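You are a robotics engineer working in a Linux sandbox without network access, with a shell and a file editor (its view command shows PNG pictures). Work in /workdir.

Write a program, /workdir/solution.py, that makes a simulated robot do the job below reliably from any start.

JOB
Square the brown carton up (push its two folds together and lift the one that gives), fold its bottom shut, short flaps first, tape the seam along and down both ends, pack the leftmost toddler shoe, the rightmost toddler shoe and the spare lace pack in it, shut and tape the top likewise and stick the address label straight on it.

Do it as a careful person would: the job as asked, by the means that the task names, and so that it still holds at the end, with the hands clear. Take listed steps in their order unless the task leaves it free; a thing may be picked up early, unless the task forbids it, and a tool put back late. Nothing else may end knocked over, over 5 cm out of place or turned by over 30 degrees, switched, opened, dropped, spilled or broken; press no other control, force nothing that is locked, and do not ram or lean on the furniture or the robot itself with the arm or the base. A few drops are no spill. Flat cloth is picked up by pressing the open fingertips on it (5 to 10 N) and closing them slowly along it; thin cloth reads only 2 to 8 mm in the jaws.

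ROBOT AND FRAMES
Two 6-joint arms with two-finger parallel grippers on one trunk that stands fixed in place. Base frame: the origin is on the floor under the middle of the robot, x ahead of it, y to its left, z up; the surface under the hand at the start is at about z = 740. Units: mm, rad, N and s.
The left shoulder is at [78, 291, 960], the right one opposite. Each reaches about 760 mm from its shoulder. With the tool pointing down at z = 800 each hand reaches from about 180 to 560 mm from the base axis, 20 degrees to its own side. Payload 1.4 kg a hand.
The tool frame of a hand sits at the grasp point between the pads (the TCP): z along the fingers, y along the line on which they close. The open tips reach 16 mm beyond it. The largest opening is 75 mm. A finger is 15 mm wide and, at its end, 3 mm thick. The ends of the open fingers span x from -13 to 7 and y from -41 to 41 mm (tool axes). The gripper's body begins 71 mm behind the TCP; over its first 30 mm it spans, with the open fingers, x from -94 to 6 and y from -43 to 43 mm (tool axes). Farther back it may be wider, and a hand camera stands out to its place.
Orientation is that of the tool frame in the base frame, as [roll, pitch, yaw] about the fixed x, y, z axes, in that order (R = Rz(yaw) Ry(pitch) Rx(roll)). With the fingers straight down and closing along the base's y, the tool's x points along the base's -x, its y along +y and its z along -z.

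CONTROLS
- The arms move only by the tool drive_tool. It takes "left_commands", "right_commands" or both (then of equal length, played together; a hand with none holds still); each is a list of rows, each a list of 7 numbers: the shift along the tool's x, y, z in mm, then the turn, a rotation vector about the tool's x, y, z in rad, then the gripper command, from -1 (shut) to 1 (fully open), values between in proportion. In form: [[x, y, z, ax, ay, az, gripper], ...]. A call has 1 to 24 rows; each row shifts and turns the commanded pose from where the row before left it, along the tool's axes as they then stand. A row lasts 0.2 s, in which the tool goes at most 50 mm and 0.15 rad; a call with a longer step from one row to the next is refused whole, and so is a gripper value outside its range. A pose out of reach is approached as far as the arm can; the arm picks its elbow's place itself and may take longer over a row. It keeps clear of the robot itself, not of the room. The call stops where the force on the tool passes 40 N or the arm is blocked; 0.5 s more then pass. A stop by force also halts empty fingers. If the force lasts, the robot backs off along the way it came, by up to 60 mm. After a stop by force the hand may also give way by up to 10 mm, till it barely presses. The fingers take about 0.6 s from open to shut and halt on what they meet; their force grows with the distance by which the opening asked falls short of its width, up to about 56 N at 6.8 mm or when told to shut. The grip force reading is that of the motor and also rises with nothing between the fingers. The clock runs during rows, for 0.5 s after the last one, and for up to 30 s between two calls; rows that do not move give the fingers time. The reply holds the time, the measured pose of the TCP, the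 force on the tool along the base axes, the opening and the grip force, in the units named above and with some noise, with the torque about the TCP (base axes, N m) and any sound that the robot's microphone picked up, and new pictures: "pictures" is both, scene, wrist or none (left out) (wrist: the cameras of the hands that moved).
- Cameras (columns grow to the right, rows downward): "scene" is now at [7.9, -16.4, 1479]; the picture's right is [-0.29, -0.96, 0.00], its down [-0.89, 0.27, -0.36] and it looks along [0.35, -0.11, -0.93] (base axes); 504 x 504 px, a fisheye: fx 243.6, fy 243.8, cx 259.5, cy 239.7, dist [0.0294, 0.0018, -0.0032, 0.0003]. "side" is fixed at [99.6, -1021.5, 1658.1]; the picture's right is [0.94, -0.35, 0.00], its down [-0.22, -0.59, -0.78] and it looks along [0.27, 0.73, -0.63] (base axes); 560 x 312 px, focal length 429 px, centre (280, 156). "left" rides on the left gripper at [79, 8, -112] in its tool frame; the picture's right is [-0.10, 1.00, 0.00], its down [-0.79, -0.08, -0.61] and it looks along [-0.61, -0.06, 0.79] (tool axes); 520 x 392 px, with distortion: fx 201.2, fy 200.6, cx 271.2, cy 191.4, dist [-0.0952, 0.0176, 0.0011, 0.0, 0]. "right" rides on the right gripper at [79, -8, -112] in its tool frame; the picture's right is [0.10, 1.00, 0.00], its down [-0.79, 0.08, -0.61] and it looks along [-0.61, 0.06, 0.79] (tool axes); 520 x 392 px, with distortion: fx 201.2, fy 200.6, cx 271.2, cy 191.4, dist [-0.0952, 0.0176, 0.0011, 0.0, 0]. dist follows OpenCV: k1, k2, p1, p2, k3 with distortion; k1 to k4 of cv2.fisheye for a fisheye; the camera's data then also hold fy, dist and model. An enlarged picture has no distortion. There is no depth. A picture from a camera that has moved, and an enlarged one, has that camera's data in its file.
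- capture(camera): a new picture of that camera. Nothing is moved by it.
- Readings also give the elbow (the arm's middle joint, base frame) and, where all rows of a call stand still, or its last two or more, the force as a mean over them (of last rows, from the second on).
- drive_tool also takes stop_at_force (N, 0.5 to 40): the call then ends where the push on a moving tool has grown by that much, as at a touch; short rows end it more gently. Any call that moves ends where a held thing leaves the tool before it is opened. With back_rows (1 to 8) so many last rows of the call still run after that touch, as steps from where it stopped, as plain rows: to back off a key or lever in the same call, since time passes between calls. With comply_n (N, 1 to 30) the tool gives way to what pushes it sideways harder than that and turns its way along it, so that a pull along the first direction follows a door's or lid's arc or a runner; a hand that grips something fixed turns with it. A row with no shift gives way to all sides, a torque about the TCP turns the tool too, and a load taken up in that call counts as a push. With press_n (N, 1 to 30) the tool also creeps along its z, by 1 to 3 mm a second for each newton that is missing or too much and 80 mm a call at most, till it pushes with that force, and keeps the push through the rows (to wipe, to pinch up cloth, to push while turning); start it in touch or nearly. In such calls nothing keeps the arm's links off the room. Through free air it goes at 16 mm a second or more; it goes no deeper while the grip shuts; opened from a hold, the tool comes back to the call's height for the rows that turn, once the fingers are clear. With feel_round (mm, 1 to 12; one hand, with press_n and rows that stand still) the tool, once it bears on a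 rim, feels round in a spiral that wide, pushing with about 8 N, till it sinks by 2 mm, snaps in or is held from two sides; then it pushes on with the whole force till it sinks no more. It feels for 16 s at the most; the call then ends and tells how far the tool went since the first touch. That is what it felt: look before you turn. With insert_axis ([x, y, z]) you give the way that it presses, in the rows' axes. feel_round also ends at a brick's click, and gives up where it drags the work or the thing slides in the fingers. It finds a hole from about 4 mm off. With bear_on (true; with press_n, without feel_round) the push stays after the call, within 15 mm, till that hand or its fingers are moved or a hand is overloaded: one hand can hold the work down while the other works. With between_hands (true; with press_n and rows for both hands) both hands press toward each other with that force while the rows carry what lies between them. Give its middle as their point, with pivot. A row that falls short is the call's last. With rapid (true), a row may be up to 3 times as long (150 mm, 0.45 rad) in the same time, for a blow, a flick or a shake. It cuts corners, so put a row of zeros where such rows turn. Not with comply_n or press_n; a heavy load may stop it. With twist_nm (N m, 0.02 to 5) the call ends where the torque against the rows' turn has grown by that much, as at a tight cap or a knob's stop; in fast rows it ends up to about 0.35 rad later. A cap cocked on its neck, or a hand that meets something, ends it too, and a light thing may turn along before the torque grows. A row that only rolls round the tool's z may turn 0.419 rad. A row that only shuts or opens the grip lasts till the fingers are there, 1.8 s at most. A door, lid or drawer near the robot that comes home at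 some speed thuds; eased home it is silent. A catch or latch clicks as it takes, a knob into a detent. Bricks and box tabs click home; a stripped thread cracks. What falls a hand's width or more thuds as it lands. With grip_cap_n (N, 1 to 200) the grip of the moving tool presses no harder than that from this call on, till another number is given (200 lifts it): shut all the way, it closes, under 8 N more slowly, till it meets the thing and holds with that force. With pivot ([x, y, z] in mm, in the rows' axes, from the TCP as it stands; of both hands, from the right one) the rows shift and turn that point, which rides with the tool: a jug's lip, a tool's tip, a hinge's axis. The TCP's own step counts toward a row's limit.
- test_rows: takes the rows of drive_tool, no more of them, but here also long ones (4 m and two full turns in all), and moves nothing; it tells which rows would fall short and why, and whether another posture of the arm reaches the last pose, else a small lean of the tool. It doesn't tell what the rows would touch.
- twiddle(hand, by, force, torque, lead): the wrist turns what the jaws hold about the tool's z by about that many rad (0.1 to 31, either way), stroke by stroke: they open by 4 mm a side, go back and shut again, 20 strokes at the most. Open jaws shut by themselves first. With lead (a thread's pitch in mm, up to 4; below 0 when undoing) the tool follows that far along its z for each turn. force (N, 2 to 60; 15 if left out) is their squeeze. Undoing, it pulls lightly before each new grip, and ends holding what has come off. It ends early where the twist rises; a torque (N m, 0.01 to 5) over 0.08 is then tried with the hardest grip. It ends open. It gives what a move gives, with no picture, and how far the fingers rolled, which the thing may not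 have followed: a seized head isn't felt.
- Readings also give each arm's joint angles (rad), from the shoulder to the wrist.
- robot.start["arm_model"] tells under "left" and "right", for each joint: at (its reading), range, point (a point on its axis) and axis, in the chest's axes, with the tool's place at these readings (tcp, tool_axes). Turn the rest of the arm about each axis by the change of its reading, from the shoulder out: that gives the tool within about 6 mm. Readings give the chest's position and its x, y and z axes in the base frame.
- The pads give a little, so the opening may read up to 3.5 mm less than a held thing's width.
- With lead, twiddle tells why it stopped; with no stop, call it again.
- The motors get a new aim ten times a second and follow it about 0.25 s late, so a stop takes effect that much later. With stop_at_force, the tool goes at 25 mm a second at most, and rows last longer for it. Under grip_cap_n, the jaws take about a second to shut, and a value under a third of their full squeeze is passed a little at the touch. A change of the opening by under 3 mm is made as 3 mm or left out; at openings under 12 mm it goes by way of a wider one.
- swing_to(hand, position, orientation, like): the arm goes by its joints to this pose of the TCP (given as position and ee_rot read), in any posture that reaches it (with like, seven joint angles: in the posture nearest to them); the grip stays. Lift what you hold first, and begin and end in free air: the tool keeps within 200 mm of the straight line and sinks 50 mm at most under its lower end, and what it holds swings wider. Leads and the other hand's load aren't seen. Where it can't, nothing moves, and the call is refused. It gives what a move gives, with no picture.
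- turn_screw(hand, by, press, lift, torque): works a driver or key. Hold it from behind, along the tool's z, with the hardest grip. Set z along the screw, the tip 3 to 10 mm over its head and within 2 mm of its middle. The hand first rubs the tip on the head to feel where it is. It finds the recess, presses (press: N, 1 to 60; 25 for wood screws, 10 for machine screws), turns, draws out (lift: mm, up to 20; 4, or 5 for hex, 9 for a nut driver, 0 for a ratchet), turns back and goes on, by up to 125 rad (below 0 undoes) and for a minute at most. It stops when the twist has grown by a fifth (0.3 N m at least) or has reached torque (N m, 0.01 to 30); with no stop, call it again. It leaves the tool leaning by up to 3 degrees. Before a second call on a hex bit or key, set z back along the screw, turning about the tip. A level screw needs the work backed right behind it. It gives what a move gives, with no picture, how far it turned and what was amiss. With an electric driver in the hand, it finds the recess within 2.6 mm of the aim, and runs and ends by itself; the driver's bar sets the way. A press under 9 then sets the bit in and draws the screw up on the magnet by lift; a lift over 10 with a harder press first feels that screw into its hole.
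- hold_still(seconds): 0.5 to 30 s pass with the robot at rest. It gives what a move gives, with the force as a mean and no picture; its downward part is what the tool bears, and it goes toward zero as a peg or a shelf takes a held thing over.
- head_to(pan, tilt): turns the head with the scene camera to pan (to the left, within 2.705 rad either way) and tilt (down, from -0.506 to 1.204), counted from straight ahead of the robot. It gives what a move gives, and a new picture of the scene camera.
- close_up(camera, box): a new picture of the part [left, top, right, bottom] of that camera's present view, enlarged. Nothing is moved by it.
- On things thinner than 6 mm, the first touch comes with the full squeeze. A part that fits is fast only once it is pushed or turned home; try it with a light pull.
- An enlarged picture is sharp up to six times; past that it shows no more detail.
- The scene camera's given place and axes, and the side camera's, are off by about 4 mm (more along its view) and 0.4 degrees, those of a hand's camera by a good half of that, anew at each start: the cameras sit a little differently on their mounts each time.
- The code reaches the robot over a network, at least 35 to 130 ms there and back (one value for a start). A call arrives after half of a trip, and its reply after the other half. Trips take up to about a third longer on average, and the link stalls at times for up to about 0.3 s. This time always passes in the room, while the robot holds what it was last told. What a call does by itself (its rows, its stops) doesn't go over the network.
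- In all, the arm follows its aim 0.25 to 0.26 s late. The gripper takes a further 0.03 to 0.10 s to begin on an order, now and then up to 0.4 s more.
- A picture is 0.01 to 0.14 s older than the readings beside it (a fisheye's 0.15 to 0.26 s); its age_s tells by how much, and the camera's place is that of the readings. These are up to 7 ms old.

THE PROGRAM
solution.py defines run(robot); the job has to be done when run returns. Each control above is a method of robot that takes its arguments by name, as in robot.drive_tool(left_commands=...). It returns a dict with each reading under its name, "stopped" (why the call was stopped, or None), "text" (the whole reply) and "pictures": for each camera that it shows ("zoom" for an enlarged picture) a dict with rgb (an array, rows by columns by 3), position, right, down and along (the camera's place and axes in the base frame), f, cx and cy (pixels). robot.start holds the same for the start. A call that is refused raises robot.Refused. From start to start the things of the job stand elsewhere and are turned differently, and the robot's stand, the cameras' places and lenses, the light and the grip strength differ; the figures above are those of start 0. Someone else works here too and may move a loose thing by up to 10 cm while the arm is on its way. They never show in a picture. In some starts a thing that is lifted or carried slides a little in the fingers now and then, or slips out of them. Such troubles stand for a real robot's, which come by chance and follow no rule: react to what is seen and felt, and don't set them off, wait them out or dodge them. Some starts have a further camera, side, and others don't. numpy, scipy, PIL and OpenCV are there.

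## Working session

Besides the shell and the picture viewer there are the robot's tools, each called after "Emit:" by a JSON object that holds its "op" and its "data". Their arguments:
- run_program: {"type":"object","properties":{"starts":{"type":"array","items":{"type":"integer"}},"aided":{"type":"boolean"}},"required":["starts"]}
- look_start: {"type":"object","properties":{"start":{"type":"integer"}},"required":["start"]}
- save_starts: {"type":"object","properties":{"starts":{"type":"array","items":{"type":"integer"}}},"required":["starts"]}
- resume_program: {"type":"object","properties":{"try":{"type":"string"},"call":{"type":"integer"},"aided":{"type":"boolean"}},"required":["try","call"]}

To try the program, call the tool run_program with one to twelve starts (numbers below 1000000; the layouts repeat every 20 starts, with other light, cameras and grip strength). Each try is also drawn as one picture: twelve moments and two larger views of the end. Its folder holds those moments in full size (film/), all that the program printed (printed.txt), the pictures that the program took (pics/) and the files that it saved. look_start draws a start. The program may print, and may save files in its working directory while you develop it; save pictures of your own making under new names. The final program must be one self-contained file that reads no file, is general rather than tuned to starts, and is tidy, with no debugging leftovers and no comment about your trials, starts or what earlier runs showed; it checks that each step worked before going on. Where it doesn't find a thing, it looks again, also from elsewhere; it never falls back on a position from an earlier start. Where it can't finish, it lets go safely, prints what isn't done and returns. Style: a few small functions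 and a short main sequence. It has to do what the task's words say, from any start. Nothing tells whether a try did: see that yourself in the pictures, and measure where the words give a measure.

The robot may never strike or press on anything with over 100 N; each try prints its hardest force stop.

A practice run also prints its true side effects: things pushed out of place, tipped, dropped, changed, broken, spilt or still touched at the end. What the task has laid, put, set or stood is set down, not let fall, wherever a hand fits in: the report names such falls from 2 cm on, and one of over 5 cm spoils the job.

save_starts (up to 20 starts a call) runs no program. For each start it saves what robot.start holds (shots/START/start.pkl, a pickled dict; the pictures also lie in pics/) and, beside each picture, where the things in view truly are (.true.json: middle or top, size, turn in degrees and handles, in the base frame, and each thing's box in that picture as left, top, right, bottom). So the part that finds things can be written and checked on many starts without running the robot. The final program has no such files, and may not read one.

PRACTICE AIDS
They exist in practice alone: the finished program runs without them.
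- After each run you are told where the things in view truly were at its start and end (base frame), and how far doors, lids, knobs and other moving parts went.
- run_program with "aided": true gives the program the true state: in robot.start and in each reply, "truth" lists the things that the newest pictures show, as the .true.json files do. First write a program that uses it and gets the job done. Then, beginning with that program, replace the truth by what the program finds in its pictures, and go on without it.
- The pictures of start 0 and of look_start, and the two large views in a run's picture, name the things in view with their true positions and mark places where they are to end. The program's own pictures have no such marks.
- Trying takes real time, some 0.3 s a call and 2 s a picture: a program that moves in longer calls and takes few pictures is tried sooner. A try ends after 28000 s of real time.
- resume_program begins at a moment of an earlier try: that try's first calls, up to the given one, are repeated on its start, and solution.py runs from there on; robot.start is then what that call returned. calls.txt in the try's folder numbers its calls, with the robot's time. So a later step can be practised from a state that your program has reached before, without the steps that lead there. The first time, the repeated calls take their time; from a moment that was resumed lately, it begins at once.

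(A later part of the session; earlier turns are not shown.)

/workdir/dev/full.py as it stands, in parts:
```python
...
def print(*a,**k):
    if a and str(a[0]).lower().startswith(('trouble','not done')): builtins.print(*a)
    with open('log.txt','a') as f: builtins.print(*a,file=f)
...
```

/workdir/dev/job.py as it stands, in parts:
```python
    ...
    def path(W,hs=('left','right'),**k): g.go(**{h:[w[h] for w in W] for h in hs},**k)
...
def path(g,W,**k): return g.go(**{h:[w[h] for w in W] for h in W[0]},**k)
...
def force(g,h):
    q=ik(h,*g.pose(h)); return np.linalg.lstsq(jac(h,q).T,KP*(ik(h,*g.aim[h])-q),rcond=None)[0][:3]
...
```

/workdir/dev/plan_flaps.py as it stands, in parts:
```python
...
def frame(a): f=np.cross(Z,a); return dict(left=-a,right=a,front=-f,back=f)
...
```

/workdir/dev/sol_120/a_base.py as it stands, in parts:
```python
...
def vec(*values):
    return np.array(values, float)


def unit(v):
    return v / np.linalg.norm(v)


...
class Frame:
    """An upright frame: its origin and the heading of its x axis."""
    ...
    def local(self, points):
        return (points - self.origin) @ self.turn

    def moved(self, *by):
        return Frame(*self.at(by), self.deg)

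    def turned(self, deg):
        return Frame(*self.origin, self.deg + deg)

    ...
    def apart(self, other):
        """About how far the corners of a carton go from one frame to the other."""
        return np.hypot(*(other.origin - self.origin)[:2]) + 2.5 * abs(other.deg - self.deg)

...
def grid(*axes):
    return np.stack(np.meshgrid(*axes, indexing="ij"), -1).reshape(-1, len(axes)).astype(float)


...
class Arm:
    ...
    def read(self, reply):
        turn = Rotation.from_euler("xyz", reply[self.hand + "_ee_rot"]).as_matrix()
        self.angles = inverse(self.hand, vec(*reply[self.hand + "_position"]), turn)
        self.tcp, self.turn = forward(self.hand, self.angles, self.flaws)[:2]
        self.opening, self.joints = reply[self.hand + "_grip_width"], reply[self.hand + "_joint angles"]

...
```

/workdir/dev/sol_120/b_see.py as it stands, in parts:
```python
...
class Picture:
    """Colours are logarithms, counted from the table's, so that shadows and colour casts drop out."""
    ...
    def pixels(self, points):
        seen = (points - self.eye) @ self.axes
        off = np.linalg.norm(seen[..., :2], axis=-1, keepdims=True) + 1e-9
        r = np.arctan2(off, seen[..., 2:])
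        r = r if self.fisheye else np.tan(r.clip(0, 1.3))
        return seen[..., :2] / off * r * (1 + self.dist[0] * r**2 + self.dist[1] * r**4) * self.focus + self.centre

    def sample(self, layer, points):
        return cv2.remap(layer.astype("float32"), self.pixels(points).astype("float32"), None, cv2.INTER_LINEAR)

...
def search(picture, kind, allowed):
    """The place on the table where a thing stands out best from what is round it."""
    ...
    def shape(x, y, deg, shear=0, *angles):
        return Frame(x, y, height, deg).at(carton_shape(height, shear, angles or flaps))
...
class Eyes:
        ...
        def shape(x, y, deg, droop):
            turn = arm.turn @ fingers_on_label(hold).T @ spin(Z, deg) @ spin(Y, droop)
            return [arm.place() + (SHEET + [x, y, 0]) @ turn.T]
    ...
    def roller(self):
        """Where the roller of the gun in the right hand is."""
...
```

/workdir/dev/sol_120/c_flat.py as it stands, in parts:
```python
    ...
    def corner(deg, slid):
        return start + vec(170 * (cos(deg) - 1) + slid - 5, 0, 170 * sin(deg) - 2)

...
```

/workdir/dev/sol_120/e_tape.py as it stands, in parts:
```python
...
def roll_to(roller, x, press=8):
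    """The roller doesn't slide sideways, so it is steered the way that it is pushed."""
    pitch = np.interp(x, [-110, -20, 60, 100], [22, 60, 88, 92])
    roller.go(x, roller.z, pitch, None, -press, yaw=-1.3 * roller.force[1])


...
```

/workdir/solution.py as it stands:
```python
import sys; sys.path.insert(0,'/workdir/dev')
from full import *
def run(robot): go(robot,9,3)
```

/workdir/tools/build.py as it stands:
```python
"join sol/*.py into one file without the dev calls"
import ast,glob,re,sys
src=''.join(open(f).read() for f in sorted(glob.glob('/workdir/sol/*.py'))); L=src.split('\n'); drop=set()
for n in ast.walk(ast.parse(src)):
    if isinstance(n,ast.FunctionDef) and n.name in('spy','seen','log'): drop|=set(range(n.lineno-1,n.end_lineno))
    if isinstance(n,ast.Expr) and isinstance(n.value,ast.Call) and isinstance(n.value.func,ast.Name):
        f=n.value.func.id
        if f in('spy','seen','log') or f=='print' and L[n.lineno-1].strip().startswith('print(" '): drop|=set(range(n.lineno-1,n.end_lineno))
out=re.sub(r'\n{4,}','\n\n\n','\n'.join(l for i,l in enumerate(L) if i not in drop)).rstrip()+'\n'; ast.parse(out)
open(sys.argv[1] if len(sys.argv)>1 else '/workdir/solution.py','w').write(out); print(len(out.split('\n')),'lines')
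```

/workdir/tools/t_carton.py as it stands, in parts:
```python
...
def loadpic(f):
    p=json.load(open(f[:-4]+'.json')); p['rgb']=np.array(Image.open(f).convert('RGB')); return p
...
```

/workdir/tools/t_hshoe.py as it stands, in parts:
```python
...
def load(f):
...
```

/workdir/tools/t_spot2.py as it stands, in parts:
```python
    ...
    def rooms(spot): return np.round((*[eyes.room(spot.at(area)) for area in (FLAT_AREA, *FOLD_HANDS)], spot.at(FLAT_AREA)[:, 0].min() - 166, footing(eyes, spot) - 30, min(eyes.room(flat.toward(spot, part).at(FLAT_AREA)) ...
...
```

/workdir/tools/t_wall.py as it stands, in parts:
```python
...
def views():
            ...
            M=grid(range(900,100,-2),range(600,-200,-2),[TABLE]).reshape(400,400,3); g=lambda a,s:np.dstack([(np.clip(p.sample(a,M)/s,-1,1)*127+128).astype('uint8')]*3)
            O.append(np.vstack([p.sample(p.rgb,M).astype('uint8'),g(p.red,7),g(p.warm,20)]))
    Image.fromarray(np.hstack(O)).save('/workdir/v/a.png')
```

```bash
cd /workdir; cat > tools/t_wall2.py <<'E'
import sys; sys.path.insert(0,'/workdir/dev')
from full import *
import re
ROOMS=pickle.load(open('/workdir/looks/rooms.pkl','rb'))
print(ROOMS[13])
rows={}
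for f in sorted(glob.glob('/workdir/runs/1[12]*/log.txt')+glob.glob('/workdir/runs/10[5-9]*/log.txt')):
    m=re.search(r'corner (\S+) (\S+) \S+ (\S+)',open(f).read())
    if m: rows.setdefault(int(f.split('start')[1].split('/')[0])%20,[]).append(Frame(float(m[1]),float(m[2]),740,float(m[3])))
for k in sorted(rows): print(k,np.round(ROOMS[k]) if not isinstance(ROOMS[k],dict) else '',[(round(-F.local(SHOULDER['left'])[1]),round(F.deg)) for F in rows[k]])
E
python3 tools/t_wall2.py; python3 tools/t_wall.py 373 313 293 213
```

```text
(np.float64(212.49036766014495), np.float64(437.6285996068565), np.float64(740.0), -6)
0 [422. 355. 740. -36.] [(245, -36)]
1 [477. 339. 740. -32.] [(270, -33)]
2 [487. 211. 740. -51.] [(293, -53), (286, -52), (308, -54), (293, -53), (287, -52), (286, -52), (291, -52), (293, -53), (293, -53), (300, -53), (293, -53), (286, -52)]
3 [470. 404. 740. -32.] [(302, -32)]
4 [603. 260. 740. -54.] [(419, -55), (425, -56), (418, -55), (418, -55), (415, -55), (411, -55)]
5 [548 190 740 -49] [(258, -49), (253, -49), (260, -50), (260, -50)]
6 [485. 279. 740. -41.] [(256, -40), (260, -41)]
7 [534. 289. 740. -44.] [(314, -44)]
9 [670 217 740 -59] [(474, -58), (463, -57), (460, -57), (473, -58), (463, -57), (508, -61)]
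10 [455. 441. 740. -34.] [(334, -34), (334, -34)]
11 [601. 194. 740. -56.] [(388, -56), (382, -55), (388, -56)]
12 [703. 301. 740. -58.] [(537, -58), (542, -58), (531, -57), (527, -57), (537, -58), (545, -58)]
13 [212. 438. 740.  -6.] [(175, -7), (143, -5), (143, -5), (151, -6), (138, -4), (159, -6), (175, -8)]
14 [290 415 740 -11] [(132, -9), (138, -10), (143, -10), (140, -10)]
15 [586. 366. 740. -46.] [(428, -46)]
16 [422 346 740 -35] [(250, -35), (262, -36)]
17 [371. 393. 740. -13.] [(164, -14)]
```

View /workdir/v/a.png

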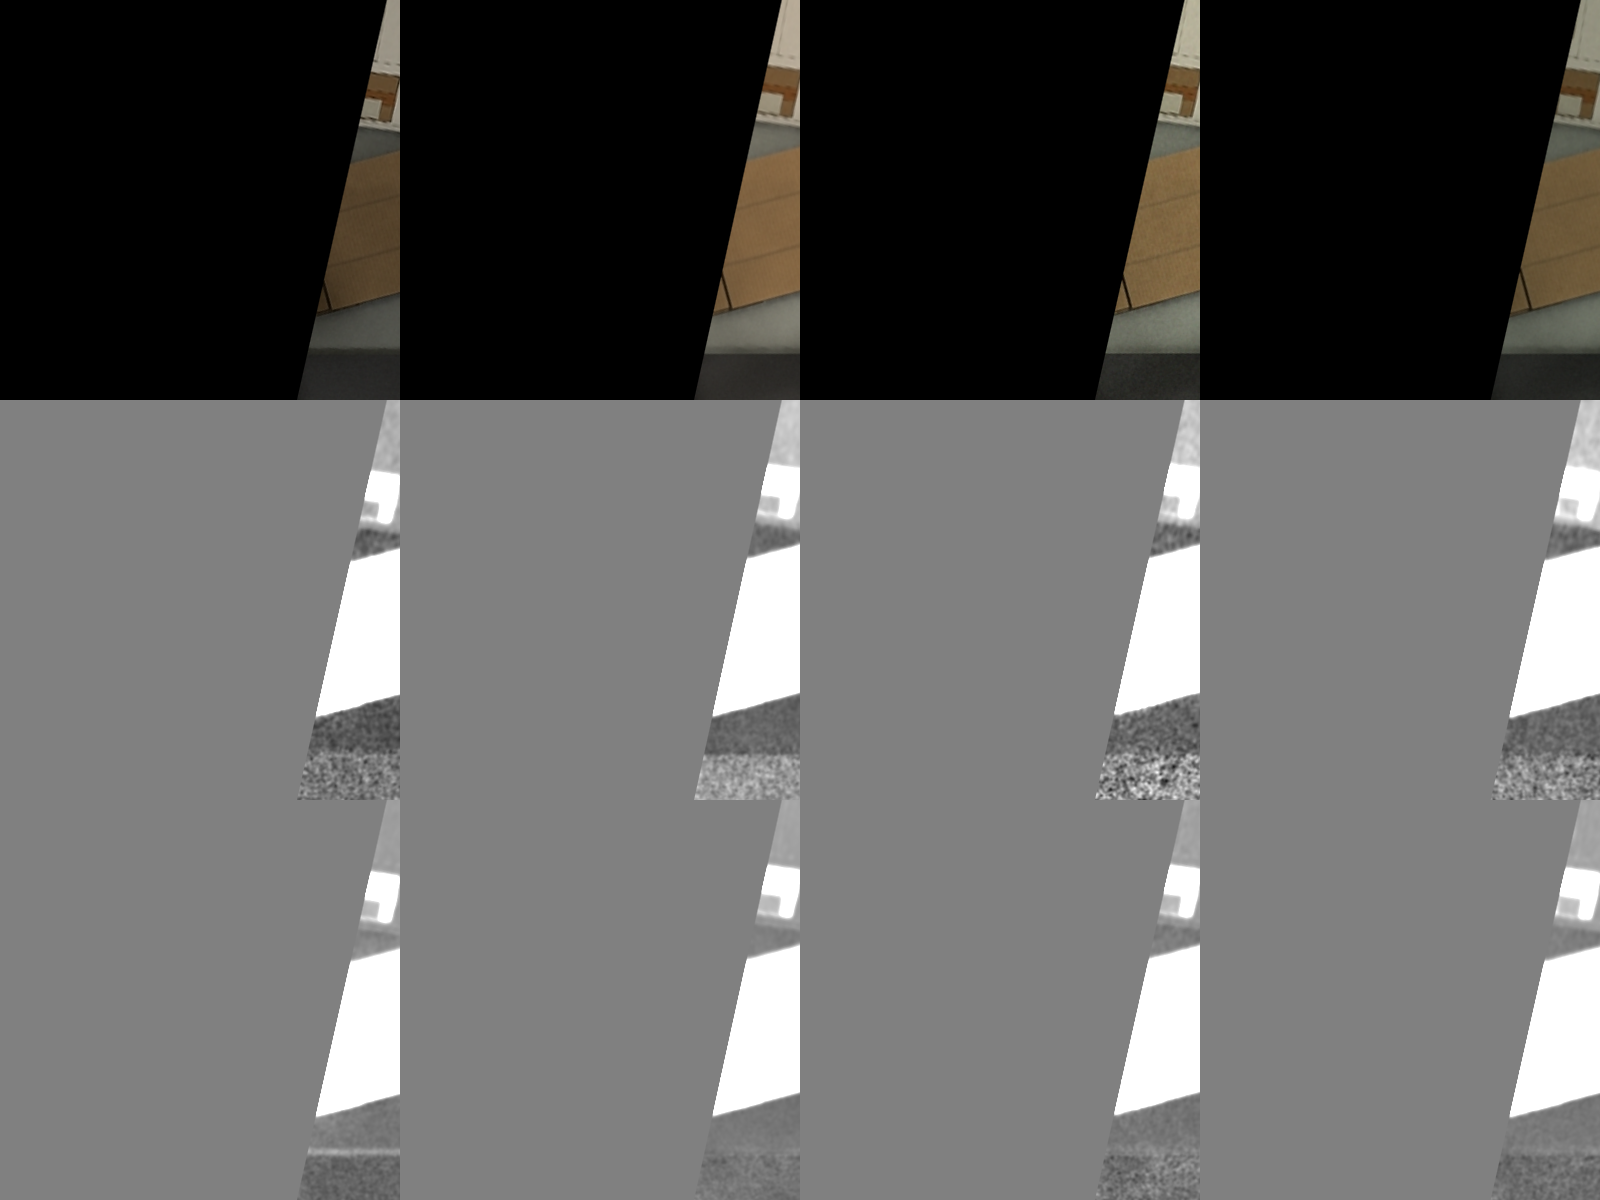

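```bash
cd /workdir; sed -i "s/%(n-1)/%(n-2)/" tools/t_wall.py; python3 - <<'E'
import re
s=open('/workdir/tools/t_wall.py').read()
s=s.replace("O.append(np.vstack([p.sample(p.rgb,M).astype('uint8'),g(p.red,7),g(p.warm,20)]))","""I=p.sample(p.rgb,M).astype('uint8').copy(); J=g(p.red,5).copy(); C=p.e['corner']
            for t in range(0,700,25):
                q=C.at(vec(t,0,0)); [cv2.circle(K,(int((600-q[1])/2),int((900-q[0])/2)),1,(255,0,0)) for K in (I,J)]
            O.append(np.vstack([I,J]))""")
open('/workdir/tools/t_wall.py','w').write(s)
E
python3 tools/t_wall.py 373 293 213 274
```

```text
(no output)
```

View /workdir/v/a.png

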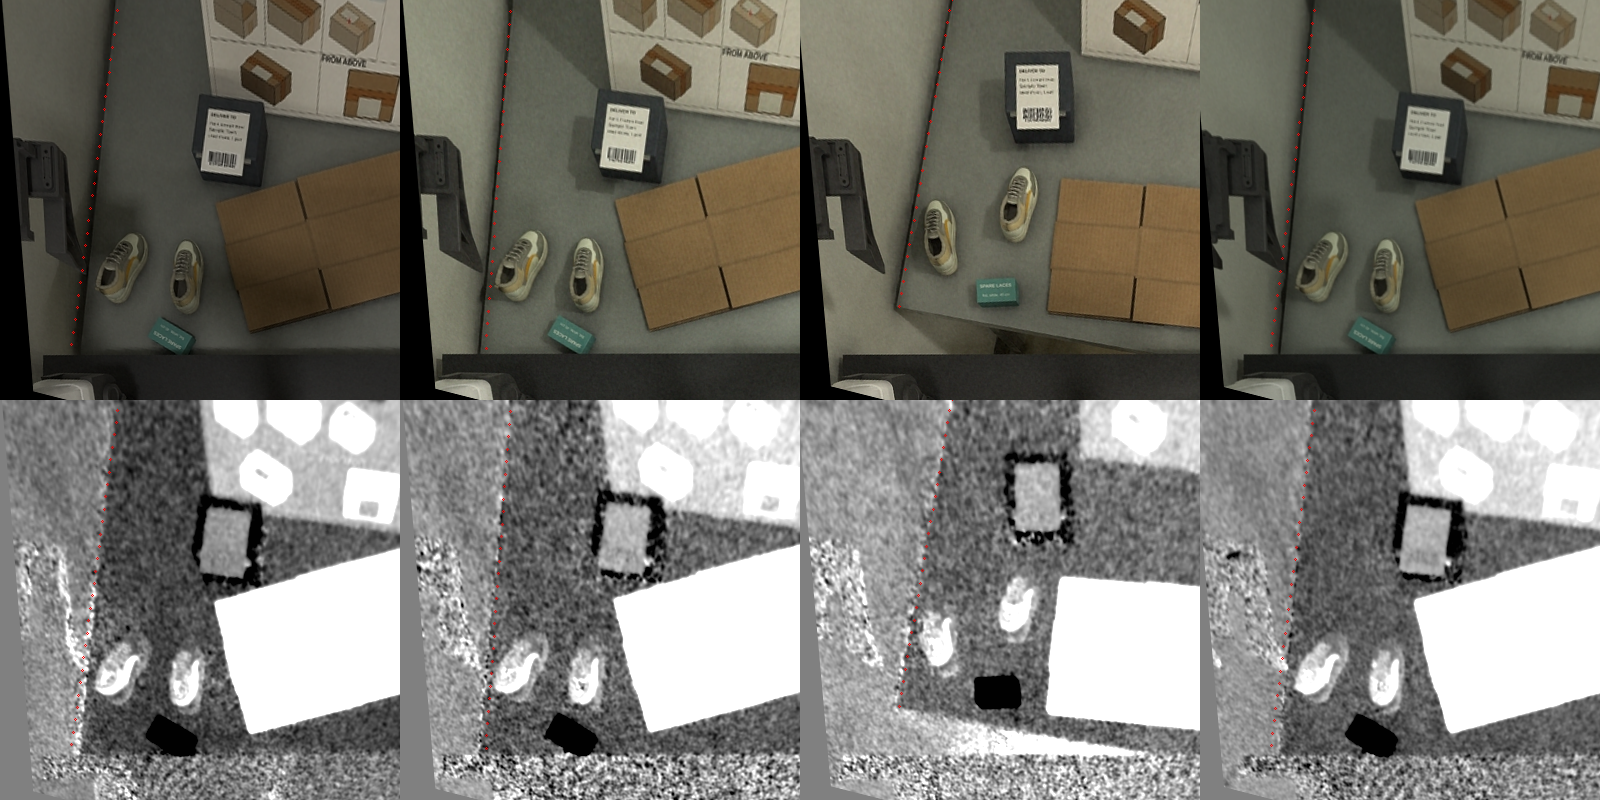

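```bash
cd /workdir; sed -n 48,122p sol/b_see.py; cat > tools/t_wall3.py <<'E'
import sys; sys.path.insert(0,'/workdir/tools')
from t_wall import *
def along_gap(picture, corner):
    strip = grid(range(20, 500, 8), [-10, 0, 10], [0]).reshape(-1, 3, 3)
    def darkness(frame):
        return (picture.sample(picture.light, frame.at(strip)) @ [1, -2, 1]).clip(-40, 80).mean()
    F=max((corner.moved(0, y, 0).turned(deg) for y, deg in grid(range(-30, 31, 2), np.arange(-4, 4.1, 0.5))), key=darkness)
    return F,darkness(F)
rows={}
for k,p in views():
    if k<190: continue
    C=p.e['corner']; F,d=along_gap(p,C); rows.setdefault(k%20,[]).append('%d>%d,%.1f(%d)'%(-C.local(SHOULDER['left'])[1],-F.local(SHOULDER['left'])[1],F.deg,d))
for k in sorted(rows): print(k,*rows[k])
E
python3 tools/t_wall3.py
```

```text
class Picture:
    """Colours are logarithms, counted from the table's, so that shadows and colour casts drop out."""

    def __init__(self, data):
        self.told = vec(*data["position"]), Rotation.from_matrix(np.c_[data["right"], data["down"], data["along"]])
        self.focus, self.centre = vec(data["f"], data.get("fy", data["f"])), vec(data["cx"], data["cy"]) - 0.5
        self.fisheye, self.dist = data.get("model") == "fisheye", data.get("dist", np.zeros(4))
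        self.logs = 100 * np.log(cv2.GaussianBlur(data["rgb"].astype("float32"), (0, 0), 1) + 1.5)
        self.hidden = np.zeros(self.logs.shape[:2], bool)
        self.remount(np.zeros(6))

    def remount(self, error):
        eye, turn = self.told
        self.eye, self.axes = eye + turn.apply(error[:3]), (turn * Rotation.from_rotvec(error[3:])).as_matrix()

    def ride(self, hand, q, flaws, error):
        """Move a hand's camera from where the joint readings q put it to where it is on an arm with flaws."""
        (read, axes), (tcp, turn) = forward(hand, q)[:2], forward(hand, q, flaws)[:2]
        self.remount(error)
        self.eye, self.axes = tcp + turn @ axes.T @ (self.eye - read), turn @ axes.T @ self.axes

    def hits(self, sights, heights):
        """Where rays, given in the camera's axes, come down to these heights."""
        rays = sights @ self.axes.T
        return self.eye + rays * (heights - self.eye[2]) / rays[:, 2:]

    def table_colour(self, area):
        logs = self.sample(self.logs, area).reshape(-1, 3)
        logs = logs[logs[:, 1] > np.percentile(logs[logs[:, 1] > 0, 1], 80) - 70]
        warm = logs[:, 0] - logs[:, 2]
        level = np.sort(warm)[len(warm) // 4]
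        for _ in range(5):
            level = warm[abs(warm - level) < 4].mean()
        return logs[abs(warm - level) < 4].mean(0)

    def balance(self, table):
        red, green, blue = cv2.split(self.logs - table)
        self.warm, self.red, self.yellow, self.light = red - blue, red - green, green - blue, green

    def pixels(self, points):
        seen = (points - self.eye) @ self.axes
        off = np.linalg.norm(seen[..., :2], axis=-1, keepdims=True) + 1e-9
        r = np.arctan2(off, seen[..., 2:])
        r = r if self.fisheye else np.tan(r.clip(0, 1.3))
        return seen[..., :2] / off * r * (1 + self.dist[0] * r**2 + self.dist[1] * r**4) * self.focus + self.centre

    def sample(self, layer, points):
        return cv2.remap(layer.astype("float32"), self.pixels(points).astype("float32"), None, cv2.INTER_LINEAR)

    def cover(self, shape):
        mask = np.zeros(self.hidden.shape, "uint8")
        for part in shape:
            cv2.fillConvexPoly(mask, cv2.convexHull((self.pixels(part) * 16).astype("int32")), 1, shift=4)
        return mask

    def judge(self, looks):
        """How much each pixel speaks for a thing; what the robot may hide doesn't speak against it."""
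        evidence = looks(self)
        return np.where(self.hidden, evidence.clip(0), evidence).astype("float32")

    def fit(self, looks, shape, start, steps, trust=0, besides=()):
        """Vary a shape's numbers till it covers what looks like the thing; tell them, and how well it does.
        A step away from the start has to gain more than `trust` pixels. What lies in `besides` doesn't count."""
        evidence, free = self.judge(looks) * (1 - cv2.dilate(self.cover(besides), np.ones((7, 7)))), np.zeros(len(start))

        def loss(free):
            return trust * free @ free - np.vdot(evidence, self.cover(shape(*start + free * steps)))
        for size in (1, -0.5, 0.2):
            simplex = np.r_[[free], free + size * np.eye(len(free))]
            free = minimize(loss, free, method="Nelder-Mead", options={"initial_simplex": simplex, "xatol": 0.03, "fatol": 50}).x
        mask = self.cover(shape(*start + free * steps))
        inside, rim = evidence[mask > 0], evidence[cv2.dilate(mask, np.ones((21, 21))) > mask]
        return start + free * steps, inside.clip(0).sum() / (abs(inside).sum() + rim.clip(0).sum() + 0.1 * mask.sum() + 1)


0 244>232,-39.9(0)
1 269>274,-33.5(63)
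2 290>296,-53.0(76) 307>294,-52.5(75) 288>297,-52.9(75) 291>278,-51.3(7)
3 302>308,-32.0(62)
4 422>418,-59.6(7) 417>411,-58.8(7)
6 262>256,-45.4(0) 259>252,-44.4(0)
9 507>479,-58.0(40) 463>481,-58.5(34) 476>482,-58.4(53) 460>480,-58.6(36) 464>476,-58.1(34) 475>479,-58.2(36)
10 334>327,-33.1(51) 332>326,-32.9(55)
11 385>430,-59.0(6) 386>395,-56.6(6) 387>346,-53.4(5)
12 542>542,-57.6(32) 538>545,-58.0(32) 537>530,-61.9(0)
13 175>158,-5.8(79) 159>154,-5.3(80) 137>154,-5.1(80) 150>153,-5.2(80) 142>153,-5.2(80) 143>154,-5.3(80) 175>152,-5.3(80) 92>66,7.6(0)
14 138>148,-10.2(80) 144>150,-10.5(79) 139>154,-10.8(76) 131>148,-10.3(80) 136>120,-13.9(0)
15 429>418,-44.6(60) 425>416,-49.6(0)
16 252>241,-39.4(0)
17 161>165,-13.6(80)
18 188>171,-10.5(0)
19 164>155,-18.5(0)
```

```bash
cd /workdir; tools/e <<'E'
sub(B,'''    return Frame(*max(found)[1:])
''','''    return along_gap(picture, Frame(*max(found)[1:]))


def along_gap(picture, corner):
    """Set the corner's frame exactly along the dark gap between the table and the wall."""
    strip = grid(range(20, 500, 8), [-10, 0, 10], [0]).reshape(-1, 3, 3)

    def darkness(frame):
        return (picture.sample(picture.light, frame.at(strip)) @ [1, -2, 1]).clip(-40, 80).mean() - frame.apart(corner) / 5
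    return max((corner.moved(0, y, 0).turned(deg / 2) for y, deg in grid(range(-30, 31, 2), range(-8, 9))), key=darkness)
''')
fn(T,'roll_to','''def roll_to(roller, x, press=8):
    """The roller doesn't slide sideways, so it is steered the way that it is pushed, but not into the left elbow."""
    pitch = np.interp(x, [-110, -20, 60, 100], [22, 60, 88, 92])
    roller.go(x, roller.z, pitch, None, -press, yaw=max(-1.3 * roller.force[1], np.interp(x, [-100, -60], [1, -7])))
''')
E
python3 - <<'E'
s=open('/workdir/tools/t_wall.py').read()
s=s.replace("f=run+'/pics/%03d_zoom.png'%(n-2)","f=max([run+'/pics/%03d_zoom.png'%(n-i) for i in (1,2)],key=lambda f:os.path.exists(f) and (loadpic(f)['along']@unit(vec(480,100,740)-loadpic(f)['position'])))")
open('/workdir/tools/t_wall.py','w').write(s)
E
cat > tools/t_wall3.py <<'E'
import sys; sys.path.insert(0,'/workdir/tools')
from t_wall import *
rows={}
for k,p in views():
    if k<176: continue
    C=p.e['corner']; F=S.along_gap(p,C); rows.setdefault(k%20,[]).append('%d>%d,%.1f'%(-C.local(SHOULDER['left'])[1],-F.local(SHOULDER['left'])[1],F.deg))
for k in sorted(rows): print(k,*rows[k])
E
python3 tools/t_wall3.py
```

```text
lint done
0 244>244,-35.9
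1 269>269,-33.0 269>269,-33.0
2 284>284,-51.8 290>290,-52.5 297>297,-52.5 291>291,-52.2 288>285,-51.9 291>285,-51.8
3 302>302,-32.0 304>306,-31.8
4 411>405,-59.2 414>414,-55.0 416>416,-54.7 417>411,-58.8 422>418,-59.6 417>420,-55.3 427>420,-60.3
5 258>251,-48.6 252>252,-48.9 260>260,-49.4 255>255,-48.7
6 262>262,-41.4 259>259,-40.4
7 311>311,-43.7 323>323,-44.8
9 507>498,-59.5 463>466,-57.5 476>474,-57.9 460>463,-57.6 464>467,-57.6 475>475,-58.2 473>475,-58.0
10 334>334,-34.1 332>332,-33.9
11 387>387,-55.8 385>386,-56.0 386>387,-56.1 387>391,-56.4
12 542>542,-57.6 537>537,-57.9 525>525,-56.8 529>529,-56.7 538>538,-57.5 537>537,-57.9
13 175>175,-7.8 159>159,-6.3 137>137,-4.1 150>150,-5.7 142>142,-4.7 143>143,-4.8 175>175,-7.3 92>97,8.6
14 138>138,-9.7 144>144,-10.5 139>139,-10.3 131>131,-8.8 136>147,-10.4
15 429>429,-46.1 425>419,-44.6
16 261>261,-36.1 252>252,-35.4 245>245,-35.0
17 161>161,-13.6 152>160,-13.0
18 188>198,-7.0
19 164>164,-14.5
```

```bash
cd /workdir; python3 - <<'E'
s=open('/workdir/tools/t_wall.py').read()
s=s.replace("key=lambda f:os.path.exists(f) and (loadpic(f)['along']@unit(vec(480,100,740)-loadpic(f)['position'])))","key=lambda f:-1e9 if not os.path.exists(f) else -np.linalg.norm(Picture(loadpic(f)).pixels(vec(480,100,740))-np.array(loadpic(f)['rgb'].shape[1::-1])/2))")
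open('/workdir/tools/t_wall.py','w').write(s)
E
python3 tools/t_wall3.py; grep -n "def apart" -A3 sol/a_base.py
```

```text
0 244>244,-35.9
1 269>274,-33.5 269>269,-33.0
2 284>284,-51.8 290>292,-52.5 297>297,-52.5 291>291,-52.2 288>292,-52.4 291>285,-51.8
3 302>308,-32.0 304>306,-31.8
4 411>405,-59.2 414>414,-55.0 416>416,-54.7 417>411,-58.8 422>418,-59.6 417>420,-55.3 427>420,-60.3
5 258>251,-48.6 252>252,-48.9 260>260,-49.4 255>255,-48.7
6 262>262,-41.4 259>259,-40.4
7 311>311,-43.7 323>323,-44.8
9 507>485,-58.5 463>476,-58.0 476>476,-57.9 460>472,-58.1 464>476,-58.1 475>479,-58.2 473>475,-58.0
10 334>327,-33.1 332>326,-32.9
11 387>387,-55.8 385>386,-56.0 386>387,-56.1 387>391,-56.4
12 542>542,-57.6 537>537,-57.9 525>525,-56.8 529>529,-56.7 538>545,-58.0 537>537,-57.9
13 175>158,-5.8 159>156,-5.3 137>150,-4.6 150>153,-5.2 142>150,-4.7 143>154,-5.3 175>158,-5.8 92>97,8.6
14 138>148,-10.2 144>148,-10.5 139>154,-10.8 131>148,-10.3 136>147,-10.4
15 429>418,-44.6 425>419,-44.6
16 261>261,-36.1 252>252,-35.4 245>245,-35.0
17 161>163,-13.6 152>160,-13.0
18 188>198,-7.0
19 164>164,-14.5
98:    def apart(self, other):
99-        """About how far the corners of a carton go from one frame to the other."""
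100-        return np.hypot(*(other.origin - self.origin)[:2]) + 2.5 * abs(other.deg - self.deg)
101-
```

```bash
cd /workdir; sed -i "s/C=p.e\['corner'\]$/C=S.along_gap(p,p.e['corner'])/" tools/t_wall.py; python3 tools/t_wall.py 304 200 226 311
```

```text
(no output)
```

View /workdir/v/a.png

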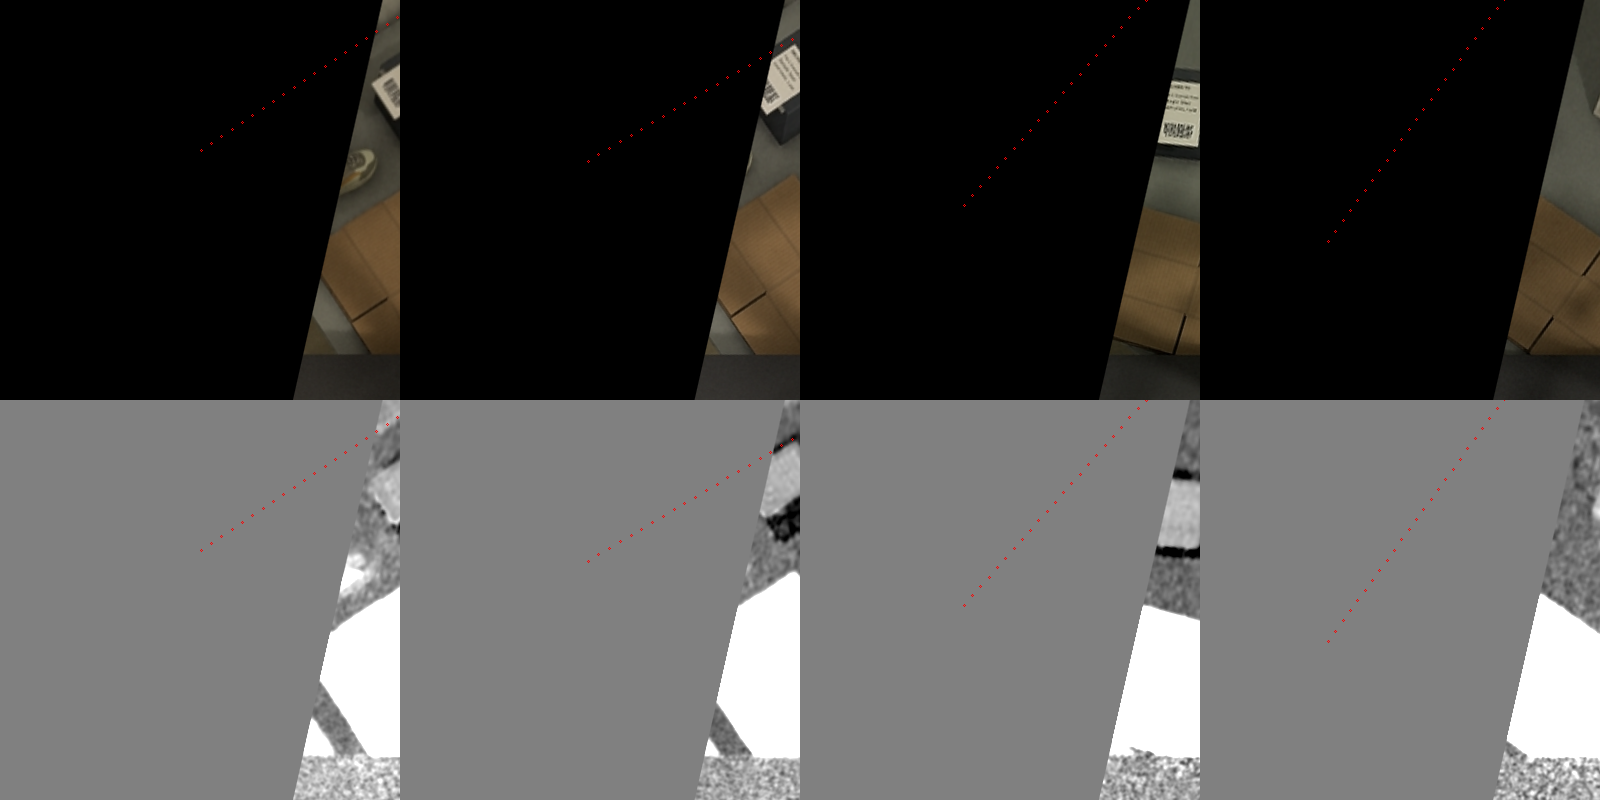

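```bash
cd /workdir; sed -i "s/for i in (1,2)\]/for i in (1,2,3,4)]/" tools/t_wall.py; python3 tools/t_wall3.py; timeout 500 python3 tools/t_all.py 9,19 2 5 13 2>&1 | tail
```

```text
0 244>244,-35.9
1 269>274,-33.5 269>272,-33.5
2 284>284,-51.8 290>292,-52.5 297>297,-52.5 291>291,-52.2 288>292,-52.4 291>285,-51.8
3 302>308,-32.0 304>306,-31.8
4 411>405,-59.2 414>414,-55.0 416>416,-54.7 417>411,-58.8 422>418,-59.6 417>420,-55.3 427>420,-60.3
5 258>251,-48.6 252>252,-48.9 260>260,-49.4 255>255,-48.7
6 262>262,-41.4 259>259,-40.4
7 311>311,-43.7 323>323,-44.8
9 507>485,-58.5 463>476,-58.0 476>476,-57.9 460>472,-58.1 464>476,-58.1 475>479,-58.2 473>477,-58.0
10 334>327,-33.1 332>326,-32.9
11 387>387,-55.8 385>386,-56.0 386>387,-56.1 387>391,-56.4
12 542>542,-57.6 537>537,-57.9 525>525,-56.8 529>529,-56.7 538>545,-58.0 537>537,-57.9
13 175>158,-5.8 159>156,-5.3 137>150,-4.6 150>153,-5.2 142>150,-4.7 143>154,-5.3 175>158,-5.8 92>93,9.1
14 138>148,-10.2 144>148,-10.5 139>154,-10.8 131>148,-10.3 136>147,-10.4
15 429>418,-44.6 425>419,-44.6
16 261>261,-36.1 252>252,-35.4 245>245,-35.0
17 161>163,-13.6 152>160,-13.0
18 188>198,-7.0
19 164>168,-14.5
2/9 mast 0@19 | 
5/9 mast 0@19 lean-r 8@22 | 5/19 lean-r 8@29 | 
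13/9 lean-r 11@21 | 13/19 lean-r 11@28 | 
```

```bash
cd /workdir; grep -n "f=max" tools/t_wall.py; head -16 runs/115_start304/calls.txt; ls runs/115_start304/pics | head -30; grep "look_round" runs/115_start304/log.txt; grep -n "def look" -A9 sol/b_see.py
```

```text
11:        f=max([run+'/pics/%03d_zoom.png'%(n-i) for i in (1,2,3,4)],key=lambda f:-1e9 if not os.path.exists(f) else -np.linalg.norm(Picture(loadpic(f)).pixels(vec(480,100,740))-np.array(loadpic(f)['rgb'].shape[1::-1])/2))
1 1.2 s head_to
2 2.4 s head_to
3 5.8 s drive_tool
4 6.6 s swing_to
5 7.3 s swing_to
6 7.4 s close_up
7 7.5 s close_up
8 7.9 s close_up
9 8.1 s close_up
10 8.3 s close_up
11 10.5 s drive_tool
12 10.5 s capture
13 10.8 s close_up
14 11.0 s close_up
15 11.6 s close_up
16 11.7 s close_up
000_left.json
000_left.png
000_right.json
000_right.png
000_scene.json
000_scene.png
000_side.json
000_side.png
001_scene.json
001_scene.png
002_scene.json
002_scene.png
006_zoom.json
006_zoom.png
007_zoom.json
007_zoom.png
009_zoom.json
009_zoom.png
010_zoom.json
010_zoom.png
011_zoom.json
011_zoom.png
013_right.json
013_right.png
014_zoom.json
014_zoom.png
015_zoom.json
015_zoom.png
016_zoom.json
016_zoom.png
== 0look_round: call 15 t10
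340:    def look(self, point, half):
341-        u, v = self.head.pixels(point).clip(half, len(self.head.logs) - half).astype(int).tolist()
342-        reply = self.arms.call("close_up", camera="scene", box=[u - half, v - half, u + half, v + half])
343-        picture = Picture(reply["pictures"]["zoom"])
344-        picture.remount(self.errors["scene"])
345-        picture.balance(self.table)
346-        picture.hidden = picture.cover(self.robot_shape()) > 0
347-        return picture
348-
349-    def find(self, kind, near, within, count=1, picture=None):
--
377:        def looks(p):
378-            return cv2.morphologyEx(np.float32(kind.looks(p) * ~p.hidden), cv2.MORPH_CLOSE, np.ones((13, 13)))
379-        thing, *others = self.places[kind.name]
380-        picture, place = self.peek(hand, thing.origin), vec(*thing.origin, thing.deg)
381-        for _ in range(2):
382-            place[2] = TABLE
383-            place, match = picture.fit(looks, lambda *at: placed(kind, Frame(*at)), place, vec(10, 10, 3.5, 4 * (kind is not SHOE)),
384-                                       trust=12, besides=placed(kind, *others))
385-        place[2] = TABLE + np.clip((place[2] - TABLE) / 2, 0, 8 * (hand == "left"))
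386-        seen(kind.name, picture, Frame(*place), 1, match)
```

```bash
cd /workdir; sed -i "s/for i in (1,2,3,4)\]/for i in range(-3,4)]/" tools/t_wall.py; python3 tools/t_wall3.py; python3 - <<'E'
import json
for i in (14,15,16): print(json.load(open('/workdir/runs/115_start304/pics/%03d_zoom.json'%i)))
E
```

```text
0 244>250,-35.9
1 269>274,-33.5 269>272,-33.5
2 284>298,-52.8 290>292,-52.5 297>297,-52.5 291>296,-52.7 288>292,-52.4 291>292,-52.3
3 302>308,-32.0 304>306,-31.8
4 411>420,-55.7 414>421,-55.5 416>421,-55.2 417>428,-55.3 422>426,-55.6 417>424,-55.3 427>420,-55.3
5 258>273,-50.1 252>269,-49.9 260>267,-49.9 255>269,-49.7
6 262>257,-40.9 259>252,-39.9
7 311>325,-44.7 323>325,-44.8
9 507>485,-58.5 463>476,-58.0 476>482,-58.4 460>472,-58.1 464>476,-58.1 475>479,-58.2 473>477,-58.0
10 334>327,-33.1 332>326,-32.9
11 387>402,-56.8 385>401,-57.0 386>402,-57.1 387>400,-56.9
12 542>542,-57.6 537>543,-57.9 525>545,-58.3 529>541,-57.7 538>545,-58.0 537>541,-57.9
13 175>158,-5.8 159>156,-5.3 137>150,-4.6 150>153,-5.2 142>150,-4.7 143>154,-5.3 175>158,-5.8 92>97,8.6
14 138>148,-10.2 144>148,-10.5 139>154,-10.8 131>148,-10.3 136>147,-10.4
15 429>418,-44.6 425>419,-44.6
16 261>257,-35.6 252>256,-35.4 245>259,-35.5
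17 161>163,-13.6 152>160,-13.0
18 188>198,-7.0
19 164>168,-14.5
{'position': [12.1, -14.7, 1481.9], 'right': [-0.2457, -0.9693, 0.0], 'down': [-0.8853, 0.2244, -0.4072], 'along': [0.3947, -0.1001, -0.9133], 'f': 323.3, 'cx': 22.5, 'cy': 282.4, 'age_s': 0.176}
{'position': [12.1, -14.7, 1481.9], 'right': [-0.2457, -0.9693, 0.0], 'down': [-0.8853, 0.2244, -0.4072], 'along': [0.3947, -0.1001, -0.9133], 'f': 399.0, 'cx': 408.3, 'cy': 315.8, 'age_s': 0.163}
{'position': [12.1, -14.7, 1481.9], 'right': [-0.2457, -0.9693, 0.0], 'down': [-0.8853, 0.2244, -0.4072], 'along': [0.3947, -0.1001, -0.9133], 'f': 357.6, 'cx': 150.3, 'cy': 417.3, 'age_s': 0.173}
```

```bash
cd /workdir; python3 tools/build.py; cp solution.py dev/built_121.py; rm -rf dev/sol_120 dev/built_120.py; cp -r sol dev/sol_121; python3 -c "import ast,sys; ast.parse(open('solution.py').read()); import solution; print(len(solution.STEPS))"; grep -n "spy\|seen(\|log(\|open(" solution.py | grep -v "np.log"; rm -rf __pycache__
```

```text
1854 lines
22
```

Emit:
{"op": "run_program", "data": {"starts": [400,402,405,406,408,409,412,413,414,416,417,419]}}

```text
start 400: the program ran to its end; ended at 1201 s after 649 calls; force stops 0; side effects: none; picture: runs/121_start400/film.png
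truly, at the start (base frame, mm): toddler shoe middle [511.0, 138.0, 771.0], turned -123.0 degrees; brown carton inside top [297.0, -66.0, 828.0], turned -126.0 degrees; toddler shoe middle [458.0, 65.0, 771.0], turned -129.0 degrees; spare lace pack middle [656.0, 110.0, 754.0], turned -42.0 degrees; address label middle [611.0, 4.0, 815.0], turned -126.0 degrees; brown carton left bottom flap middle [281.0, -11.0, 749.0], turned to 0.0 degrees (shut 90.0, open 0.0); brown carton front bottom flap middle [257.0, -37.0, 742.0], turned to 0.0 degrees (shut 90.0, open 0.0); brown carton left wall middle [354.0, -64.0, 749.0], turned to 2.0 degrees (shut 90.0, open 0.0); brown carton back wall middle [234.0, -230.0, 752.0], turned to 178.0 degrees (shut 90.0, open 0.0); brown carton back top flap middle [311.0, -285.0, 752.0], turned to 0.0 degrees (shut 90.0, open 0.0); brown carton front top flap middle [410.0, -147.0, 742.0], turned to 0.0 degrees (shut 90.0, open 0.0); brown carton back bottom flap middle [158.0, -175.0, 752.0], turned to 0.0 degrees (shut 90.0, open 0.0); brown carton left top flap middle [427.0, -116.0, 749.0], turned to 0.0 degrees (shut 90.0, open 0.0); label feeder middle [633.0, -11.0, 777.0], turned -126.0 degrees
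truly, at the end (base frame, mm): brown carton middle [354.0, -212.0, 792.0], turned 134.0 degrees; toddler shoe middle [477.0, -158.0, 779.0], turned -140.0 degrees; brown carton inside top [417.0, -152.0, 748.0], turned 134.0 degrees; toddler shoe middle [420.0, -210.0, 779.0], turned -142.0 degrees; spare lace pack middle [472.0, -204.0, 785.0], turned -49.0 degrees; address label middle [390.0, -187.0, 845.0], turned -135.0 degrees; red tape gun middle [213.0, -565.0, 769.0], turned 51.0 degrees; shoe wipe middle [38.0, -703.0, 747.0], its own corners [[32.0, -694.0, 749.0], [32.0, -705.0, 744.0], [44.0, -713.0, 746.0], [45.0, -705.0, 741.0]], 49% lying open; brown carton front top flap middle [386.0, -182.0, 843.0], turned to 90.1 degrees (shut 90.0, open 0.0)
truly, parts that move: brown carton left bottom flap turns from 90 (shut) to 0 (open) degrees: 0 at the start, 0 to 164.1 on the way, 89.7 at the end; brown carton front bottom flap turns from 90 (shut) to 0 (open) degrees: 0 at the start, -2 to 90.4 on the way, 90 at the end; brown carton left wall turns from 90 (shut) to 0 (open) degrees: 2 at the start, 2 to 135 on the way, 89.3 at the end; brown carton back wall turns from 90 (shut) to 0 (open) degrees: 178 at the start, 45 to 178 on the way, 90.7 at the end; brown carton back top flap turns from 90 (shut) to 0 (open) degrees: 0 at the start, -0.5 to 90.3 on the way, 90.2 at the end; brown carton front top flap turns from 90 (shut) to 0 (open) degrees: 0 at the start, -3.4 to 90.3 on the way, 90.1 at the end; brown carton back bottom flap turns from 90 (shut) to 0 (open) degrees: 0 at the start, -28 to 90.3 on the way, 90 at the end; brown carton left top flap turns from 90 (shut) to 0 (open) degrees: 0 at the start, -10.8 to 101 on the way, 89.9 at the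 end
The carton is packed, taped and labelled.

start 402: the program ran to its end; ended at 1223 s after 655 calls; force stops 0; side effects: none; picture: runs/121_start402/film.png
truly, at the start (base frame, mm): toddler shoe middle [526.0, -23.0, 771.0], turned -140.0 degrees; brown carton inside top [263.0, -156.0, 828.0], turned -143.0 degrees; toddler shoe middle [455.0, -77.0, 771.0], turned -146.0 degrees; spare lace pack middle [412.0, 104.0, 754.0], turned 46.0 degrees; address label middle [584.0, -180.0, 815.0], turned -143.0 degrees; brown carton left top flap middle [372.0, -241.0, 749.0], turned to 0.0 degrees (shut 90.0, open 0.0); brown carton left bottom flap middle [263.0, -98.0, 749.0], turned to 0.0 degrees (shut 90.0, open 0.0); brown carton front top flap middle [347.0, -266.0, 742.0], turned to 0.0 degrees (shut 90.0, open 0.0); brown carton left wall middle [318.0, -170.0, 749.0], turned to 2.0 degrees (shut 90.0, open 0.0); brown carton front bottom flap middle [233.0, -116.0, 742.0], turned to 0.0 degrees (shut 90.0, open 0.0); brown carton back top flap middle [212.0, -369.0, 752.0], turned to 0.0 degrees (shut 90.0, open 0.0); brown carton back wall middle [155.0, -294.0, 752.0], turned to 178.0 degrees (shut 90.0, open 0.0); brown carton right top flap middle [181.0, -387.0, 745.0], turned to -0.0 degrees (shut 90.0, open 0.0); brown carton back bottom flap middle [98.0, -220.0, 752.0], turned to 0.0 degrees (shut 90.0, open 0.0); label feeder middle [599.0, -201.0, 777.0], turned -143.0 degrees; carton leaflet middle [482.0, -583.0, 873.0], turned -143.0 degrees
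truly, at the end (base frame, mm): brown carton middle [314.0, -287.0, 792.0], turned 125.0 degrees; toddler shoe middle [448.0, -254.0, 779.0], turned -149.0 degrees; brown carton inside top [385.0, -238.0, 748.0], turned 125.0 degrees; toddler shoe middle [376.0, -301.0, 779.0], turned -142.0 degrees; spare lace pack middle [434.0, -300.0, 783.0], turned -53.0 degrees; address label middle [356.0, -273.0, 845.0], turned -144.0 degrees; red tape gun middle [43.0, -605.0, 769.0], turned 35.0 degrees; brown carton front top flap middle [349.0, -262.0, 843.0], turned to 89.6 degrees (shut 90.0, open 0.0); brown carton left top flap middle [430.0, -303.0, 839.0], turned to 89.9 degrees (shut 90.0, open 0.0); carton leaflet middle [489.0, -588.0, 873.0], turned -143.0 degrees; brown carton left wall middle [455.0, -338.0, 792.0], turned to 90.2 degrees (shut 90.0, open 0.0); brown carton right top flap middle [341.0, -173.0, 838.0], turned to 91.2 degrees (shut 90.0, open 0.0); brown carton back top flap middle [422.0, -214.0, 843.0], turned to 90.2 degrees (shut 90.0, open 0.0)
truly, parts that move: brown carton left top flap turns from 90 (shut) to 0 (open) degrees: 0 at the start, -12.3 to 101.4 on the way, 89.9 at the end; brown carton left bottom flap turns from 90 (shut) to 0 (open) degrees: 0 at the start, 0 to 156.1 on the way, 89.7 at the end; brown carton front top flap turns from 90 (shut) to 0 (open) degrees: 0 at the start, -3.1 to 89.7 on the way, 89.6 at the end; brown carton left wall turns from 90 (shut) to 0 (open) degrees: 2 at the start, 2 to 135 on the way, 90.2 at the end; brown carton front bottom flap turns from 90 (shut) to 0 (open) degrees: 0 at the start, 0 to 90.2 on the way, 90 at the end; brown carton back top flap turns from 90 (shut) to 0 (open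) degrees: 0 at the start, -2.2 to 90.3 on the way, 90.2 at the end; brown carton back wall turns from 90 (shut) to 0 (open) degrees: 178 at the start, 45 to 178 on the way, 89.8 at the end; brown carton right top flap turns from 90 (shut) to 0 (open) degrees: -0 at the start, -0.7 to 162.9 on the way, 91.2 at the end
The carton is packed, taped and labelled.

start 405: the program ran to its end; ended at 1228 s after 663 calls; force stops 0; side effects: none; picture: runs/121_start405/film.png
truly, at the start (base frame, mm): toddler shoe middle [539.0, -40.0, 771.0], turned -136.0 degrees; brown carton inside top [283.0, -187.0, 828.0], turned -139.0 degrees; toddler shoe middle [471.0, -98.0, 771.0], turned -142.0 degrees; spare lace pack middle [561.0, 63.0, 754.0], turned -48.0 degrees; address label middle [605.0, -194.0, 815.0], turned -139.0 degrees; brown carton front top flap middle [374.0, -292.0, 742.0], turned to 0.0 degrees (shut 90.0, open 0.0); brown carton left top flap middle [398.0, -266.0, 749.0], turned to 0.0 degrees (shut 90.0, open 0.0); brown carton left wall middle [339.0, -198.0, 749.0], turned to 2.0 degrees (shut 90.0, open 0.0); brown carton back top flap middle [245.0, -403.0, 752.0], turned to 0.0 degrees (shut 90.0, open 0.0); brown carton back wall middle [183.0, -331.0, 752.0], turned to 178.0 degrees (shut 90.0, open 0.0); brown carton left bottom flap middle [281.0, -130.0, 749.0], turned to 0.0 degrees (shut 90.0, open 0.0); brown carton front bottom flap middle [251.0, -150.0, 742.0], turned to 0.0 degrees (shut 90.0, open 0.0); brown carton back bottom flap middle [122.0, -260.0, 752.0], turned to 0.0 degrees (shut 90.0, open 0.0); label feeder middle [622.0, -214.0, 777.0], turned -139.0 degrees; carton leaflet middle [527.0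, -602.0, 873.0], turned -139.0 degrees; red tape gun middle [83.0, -647.0, 769.0], turned 41.0 degrees
truly, at the end (base frame, mm): brown carton middle [294.0, -306.0, 792.0], turned 120.0 degrees; toddler shoe middle [422.0, -288.0, 779.0], turned -162.0 degrees; brown carton inside top [369.0, -262.0, 748.0], turned 120.0 degrees; toddler shoe middle [363.0, -320.0, 779.0], turned -154.0 degrees; spare lace pack middle [409.0, -327.0, 793.0], turned -67.0 degrees; address label middle [335.0, -291.0, 845.0], turned -147.0 degrees; red tape gun middle [80.0, -650.0, 769.0], turned 39.0 degrees; brown carton front top flap middle [331.0, -284.0, 843.0], turned to 89.7 degrees (shut 90.0, open 0.0); brown carton left top flap middle [408.0, -330.0, 839.0], turned to 89.9 degrees (shut 90.0, open 0.0); brown carton left wall middle [430.0, -367.0, 792.0], turned to 89.4 degrees (shut 90.0, open 0.0); brown carton right top flap middle [329.0, -193.0, 835.0], turned to 95.0 degrees (shut 90.0, open 0.0); brown carton back top flap middle [406.0, -239.0, 843.0], turned to 90.2 degrees (shut 90.0, open 0.0); brown carton left bottom flap middle [408.0, -330.0, 745.0], turned to 89.7 degrees (shut 90.0, open 0.0); carton leaflet middle [527.0, -602.0, 873.0], turned -139.0 degrees
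truly, parts that move: brown carton front top flap turns from 90 (shut) to 0 (open) degrees: 0 at the start, 0 to 89.8 on the way, 89.7 at the end; brown carton left top flap turns from 90 (shut) to 0 (open) degrees: 0 at the start, -11.7 to 96.5 on the way, 89.9 at the end; brown carton left wall turns from 90 (shut) to 0 (open) degrees: 2 at the start, 2 to 135 on the way, 89.4 at the end; brown carton back top flap turns from 90 (shut) to 0 (open) degrees: 0 at the start, -1.2 to 90.3 on the way, 90.2 at the end; brown carton back wall turns from 90 (shut) to 0 (open) degrees: 178 at the start, 45 to 178 on the way, 90.6 at the end; brown carton left bottom flap turns from 90 (shut) to 0 (open) degrees: 0 at the start, 0 to 161.6 on the way, 89.7 at the end; brown carton front bottom flap turns from 90 (shut) to 0 (open) degrees: 0 at the start, 0 to 90 on the way, 90 at the end; brown carton back bottom flap turns from 90 (shut) to 0 (open) degrees: 0 at the start, -31.1 to 90.3 on the way, 90 at the end
Trouble: the shoe isn't where it was
The carton is packed, taped and labelled.

start 406: the program ran to its end; ended at 1217 s after 650 calls; force stops 0; side effects: none; picture: runs/121_start406/film.png
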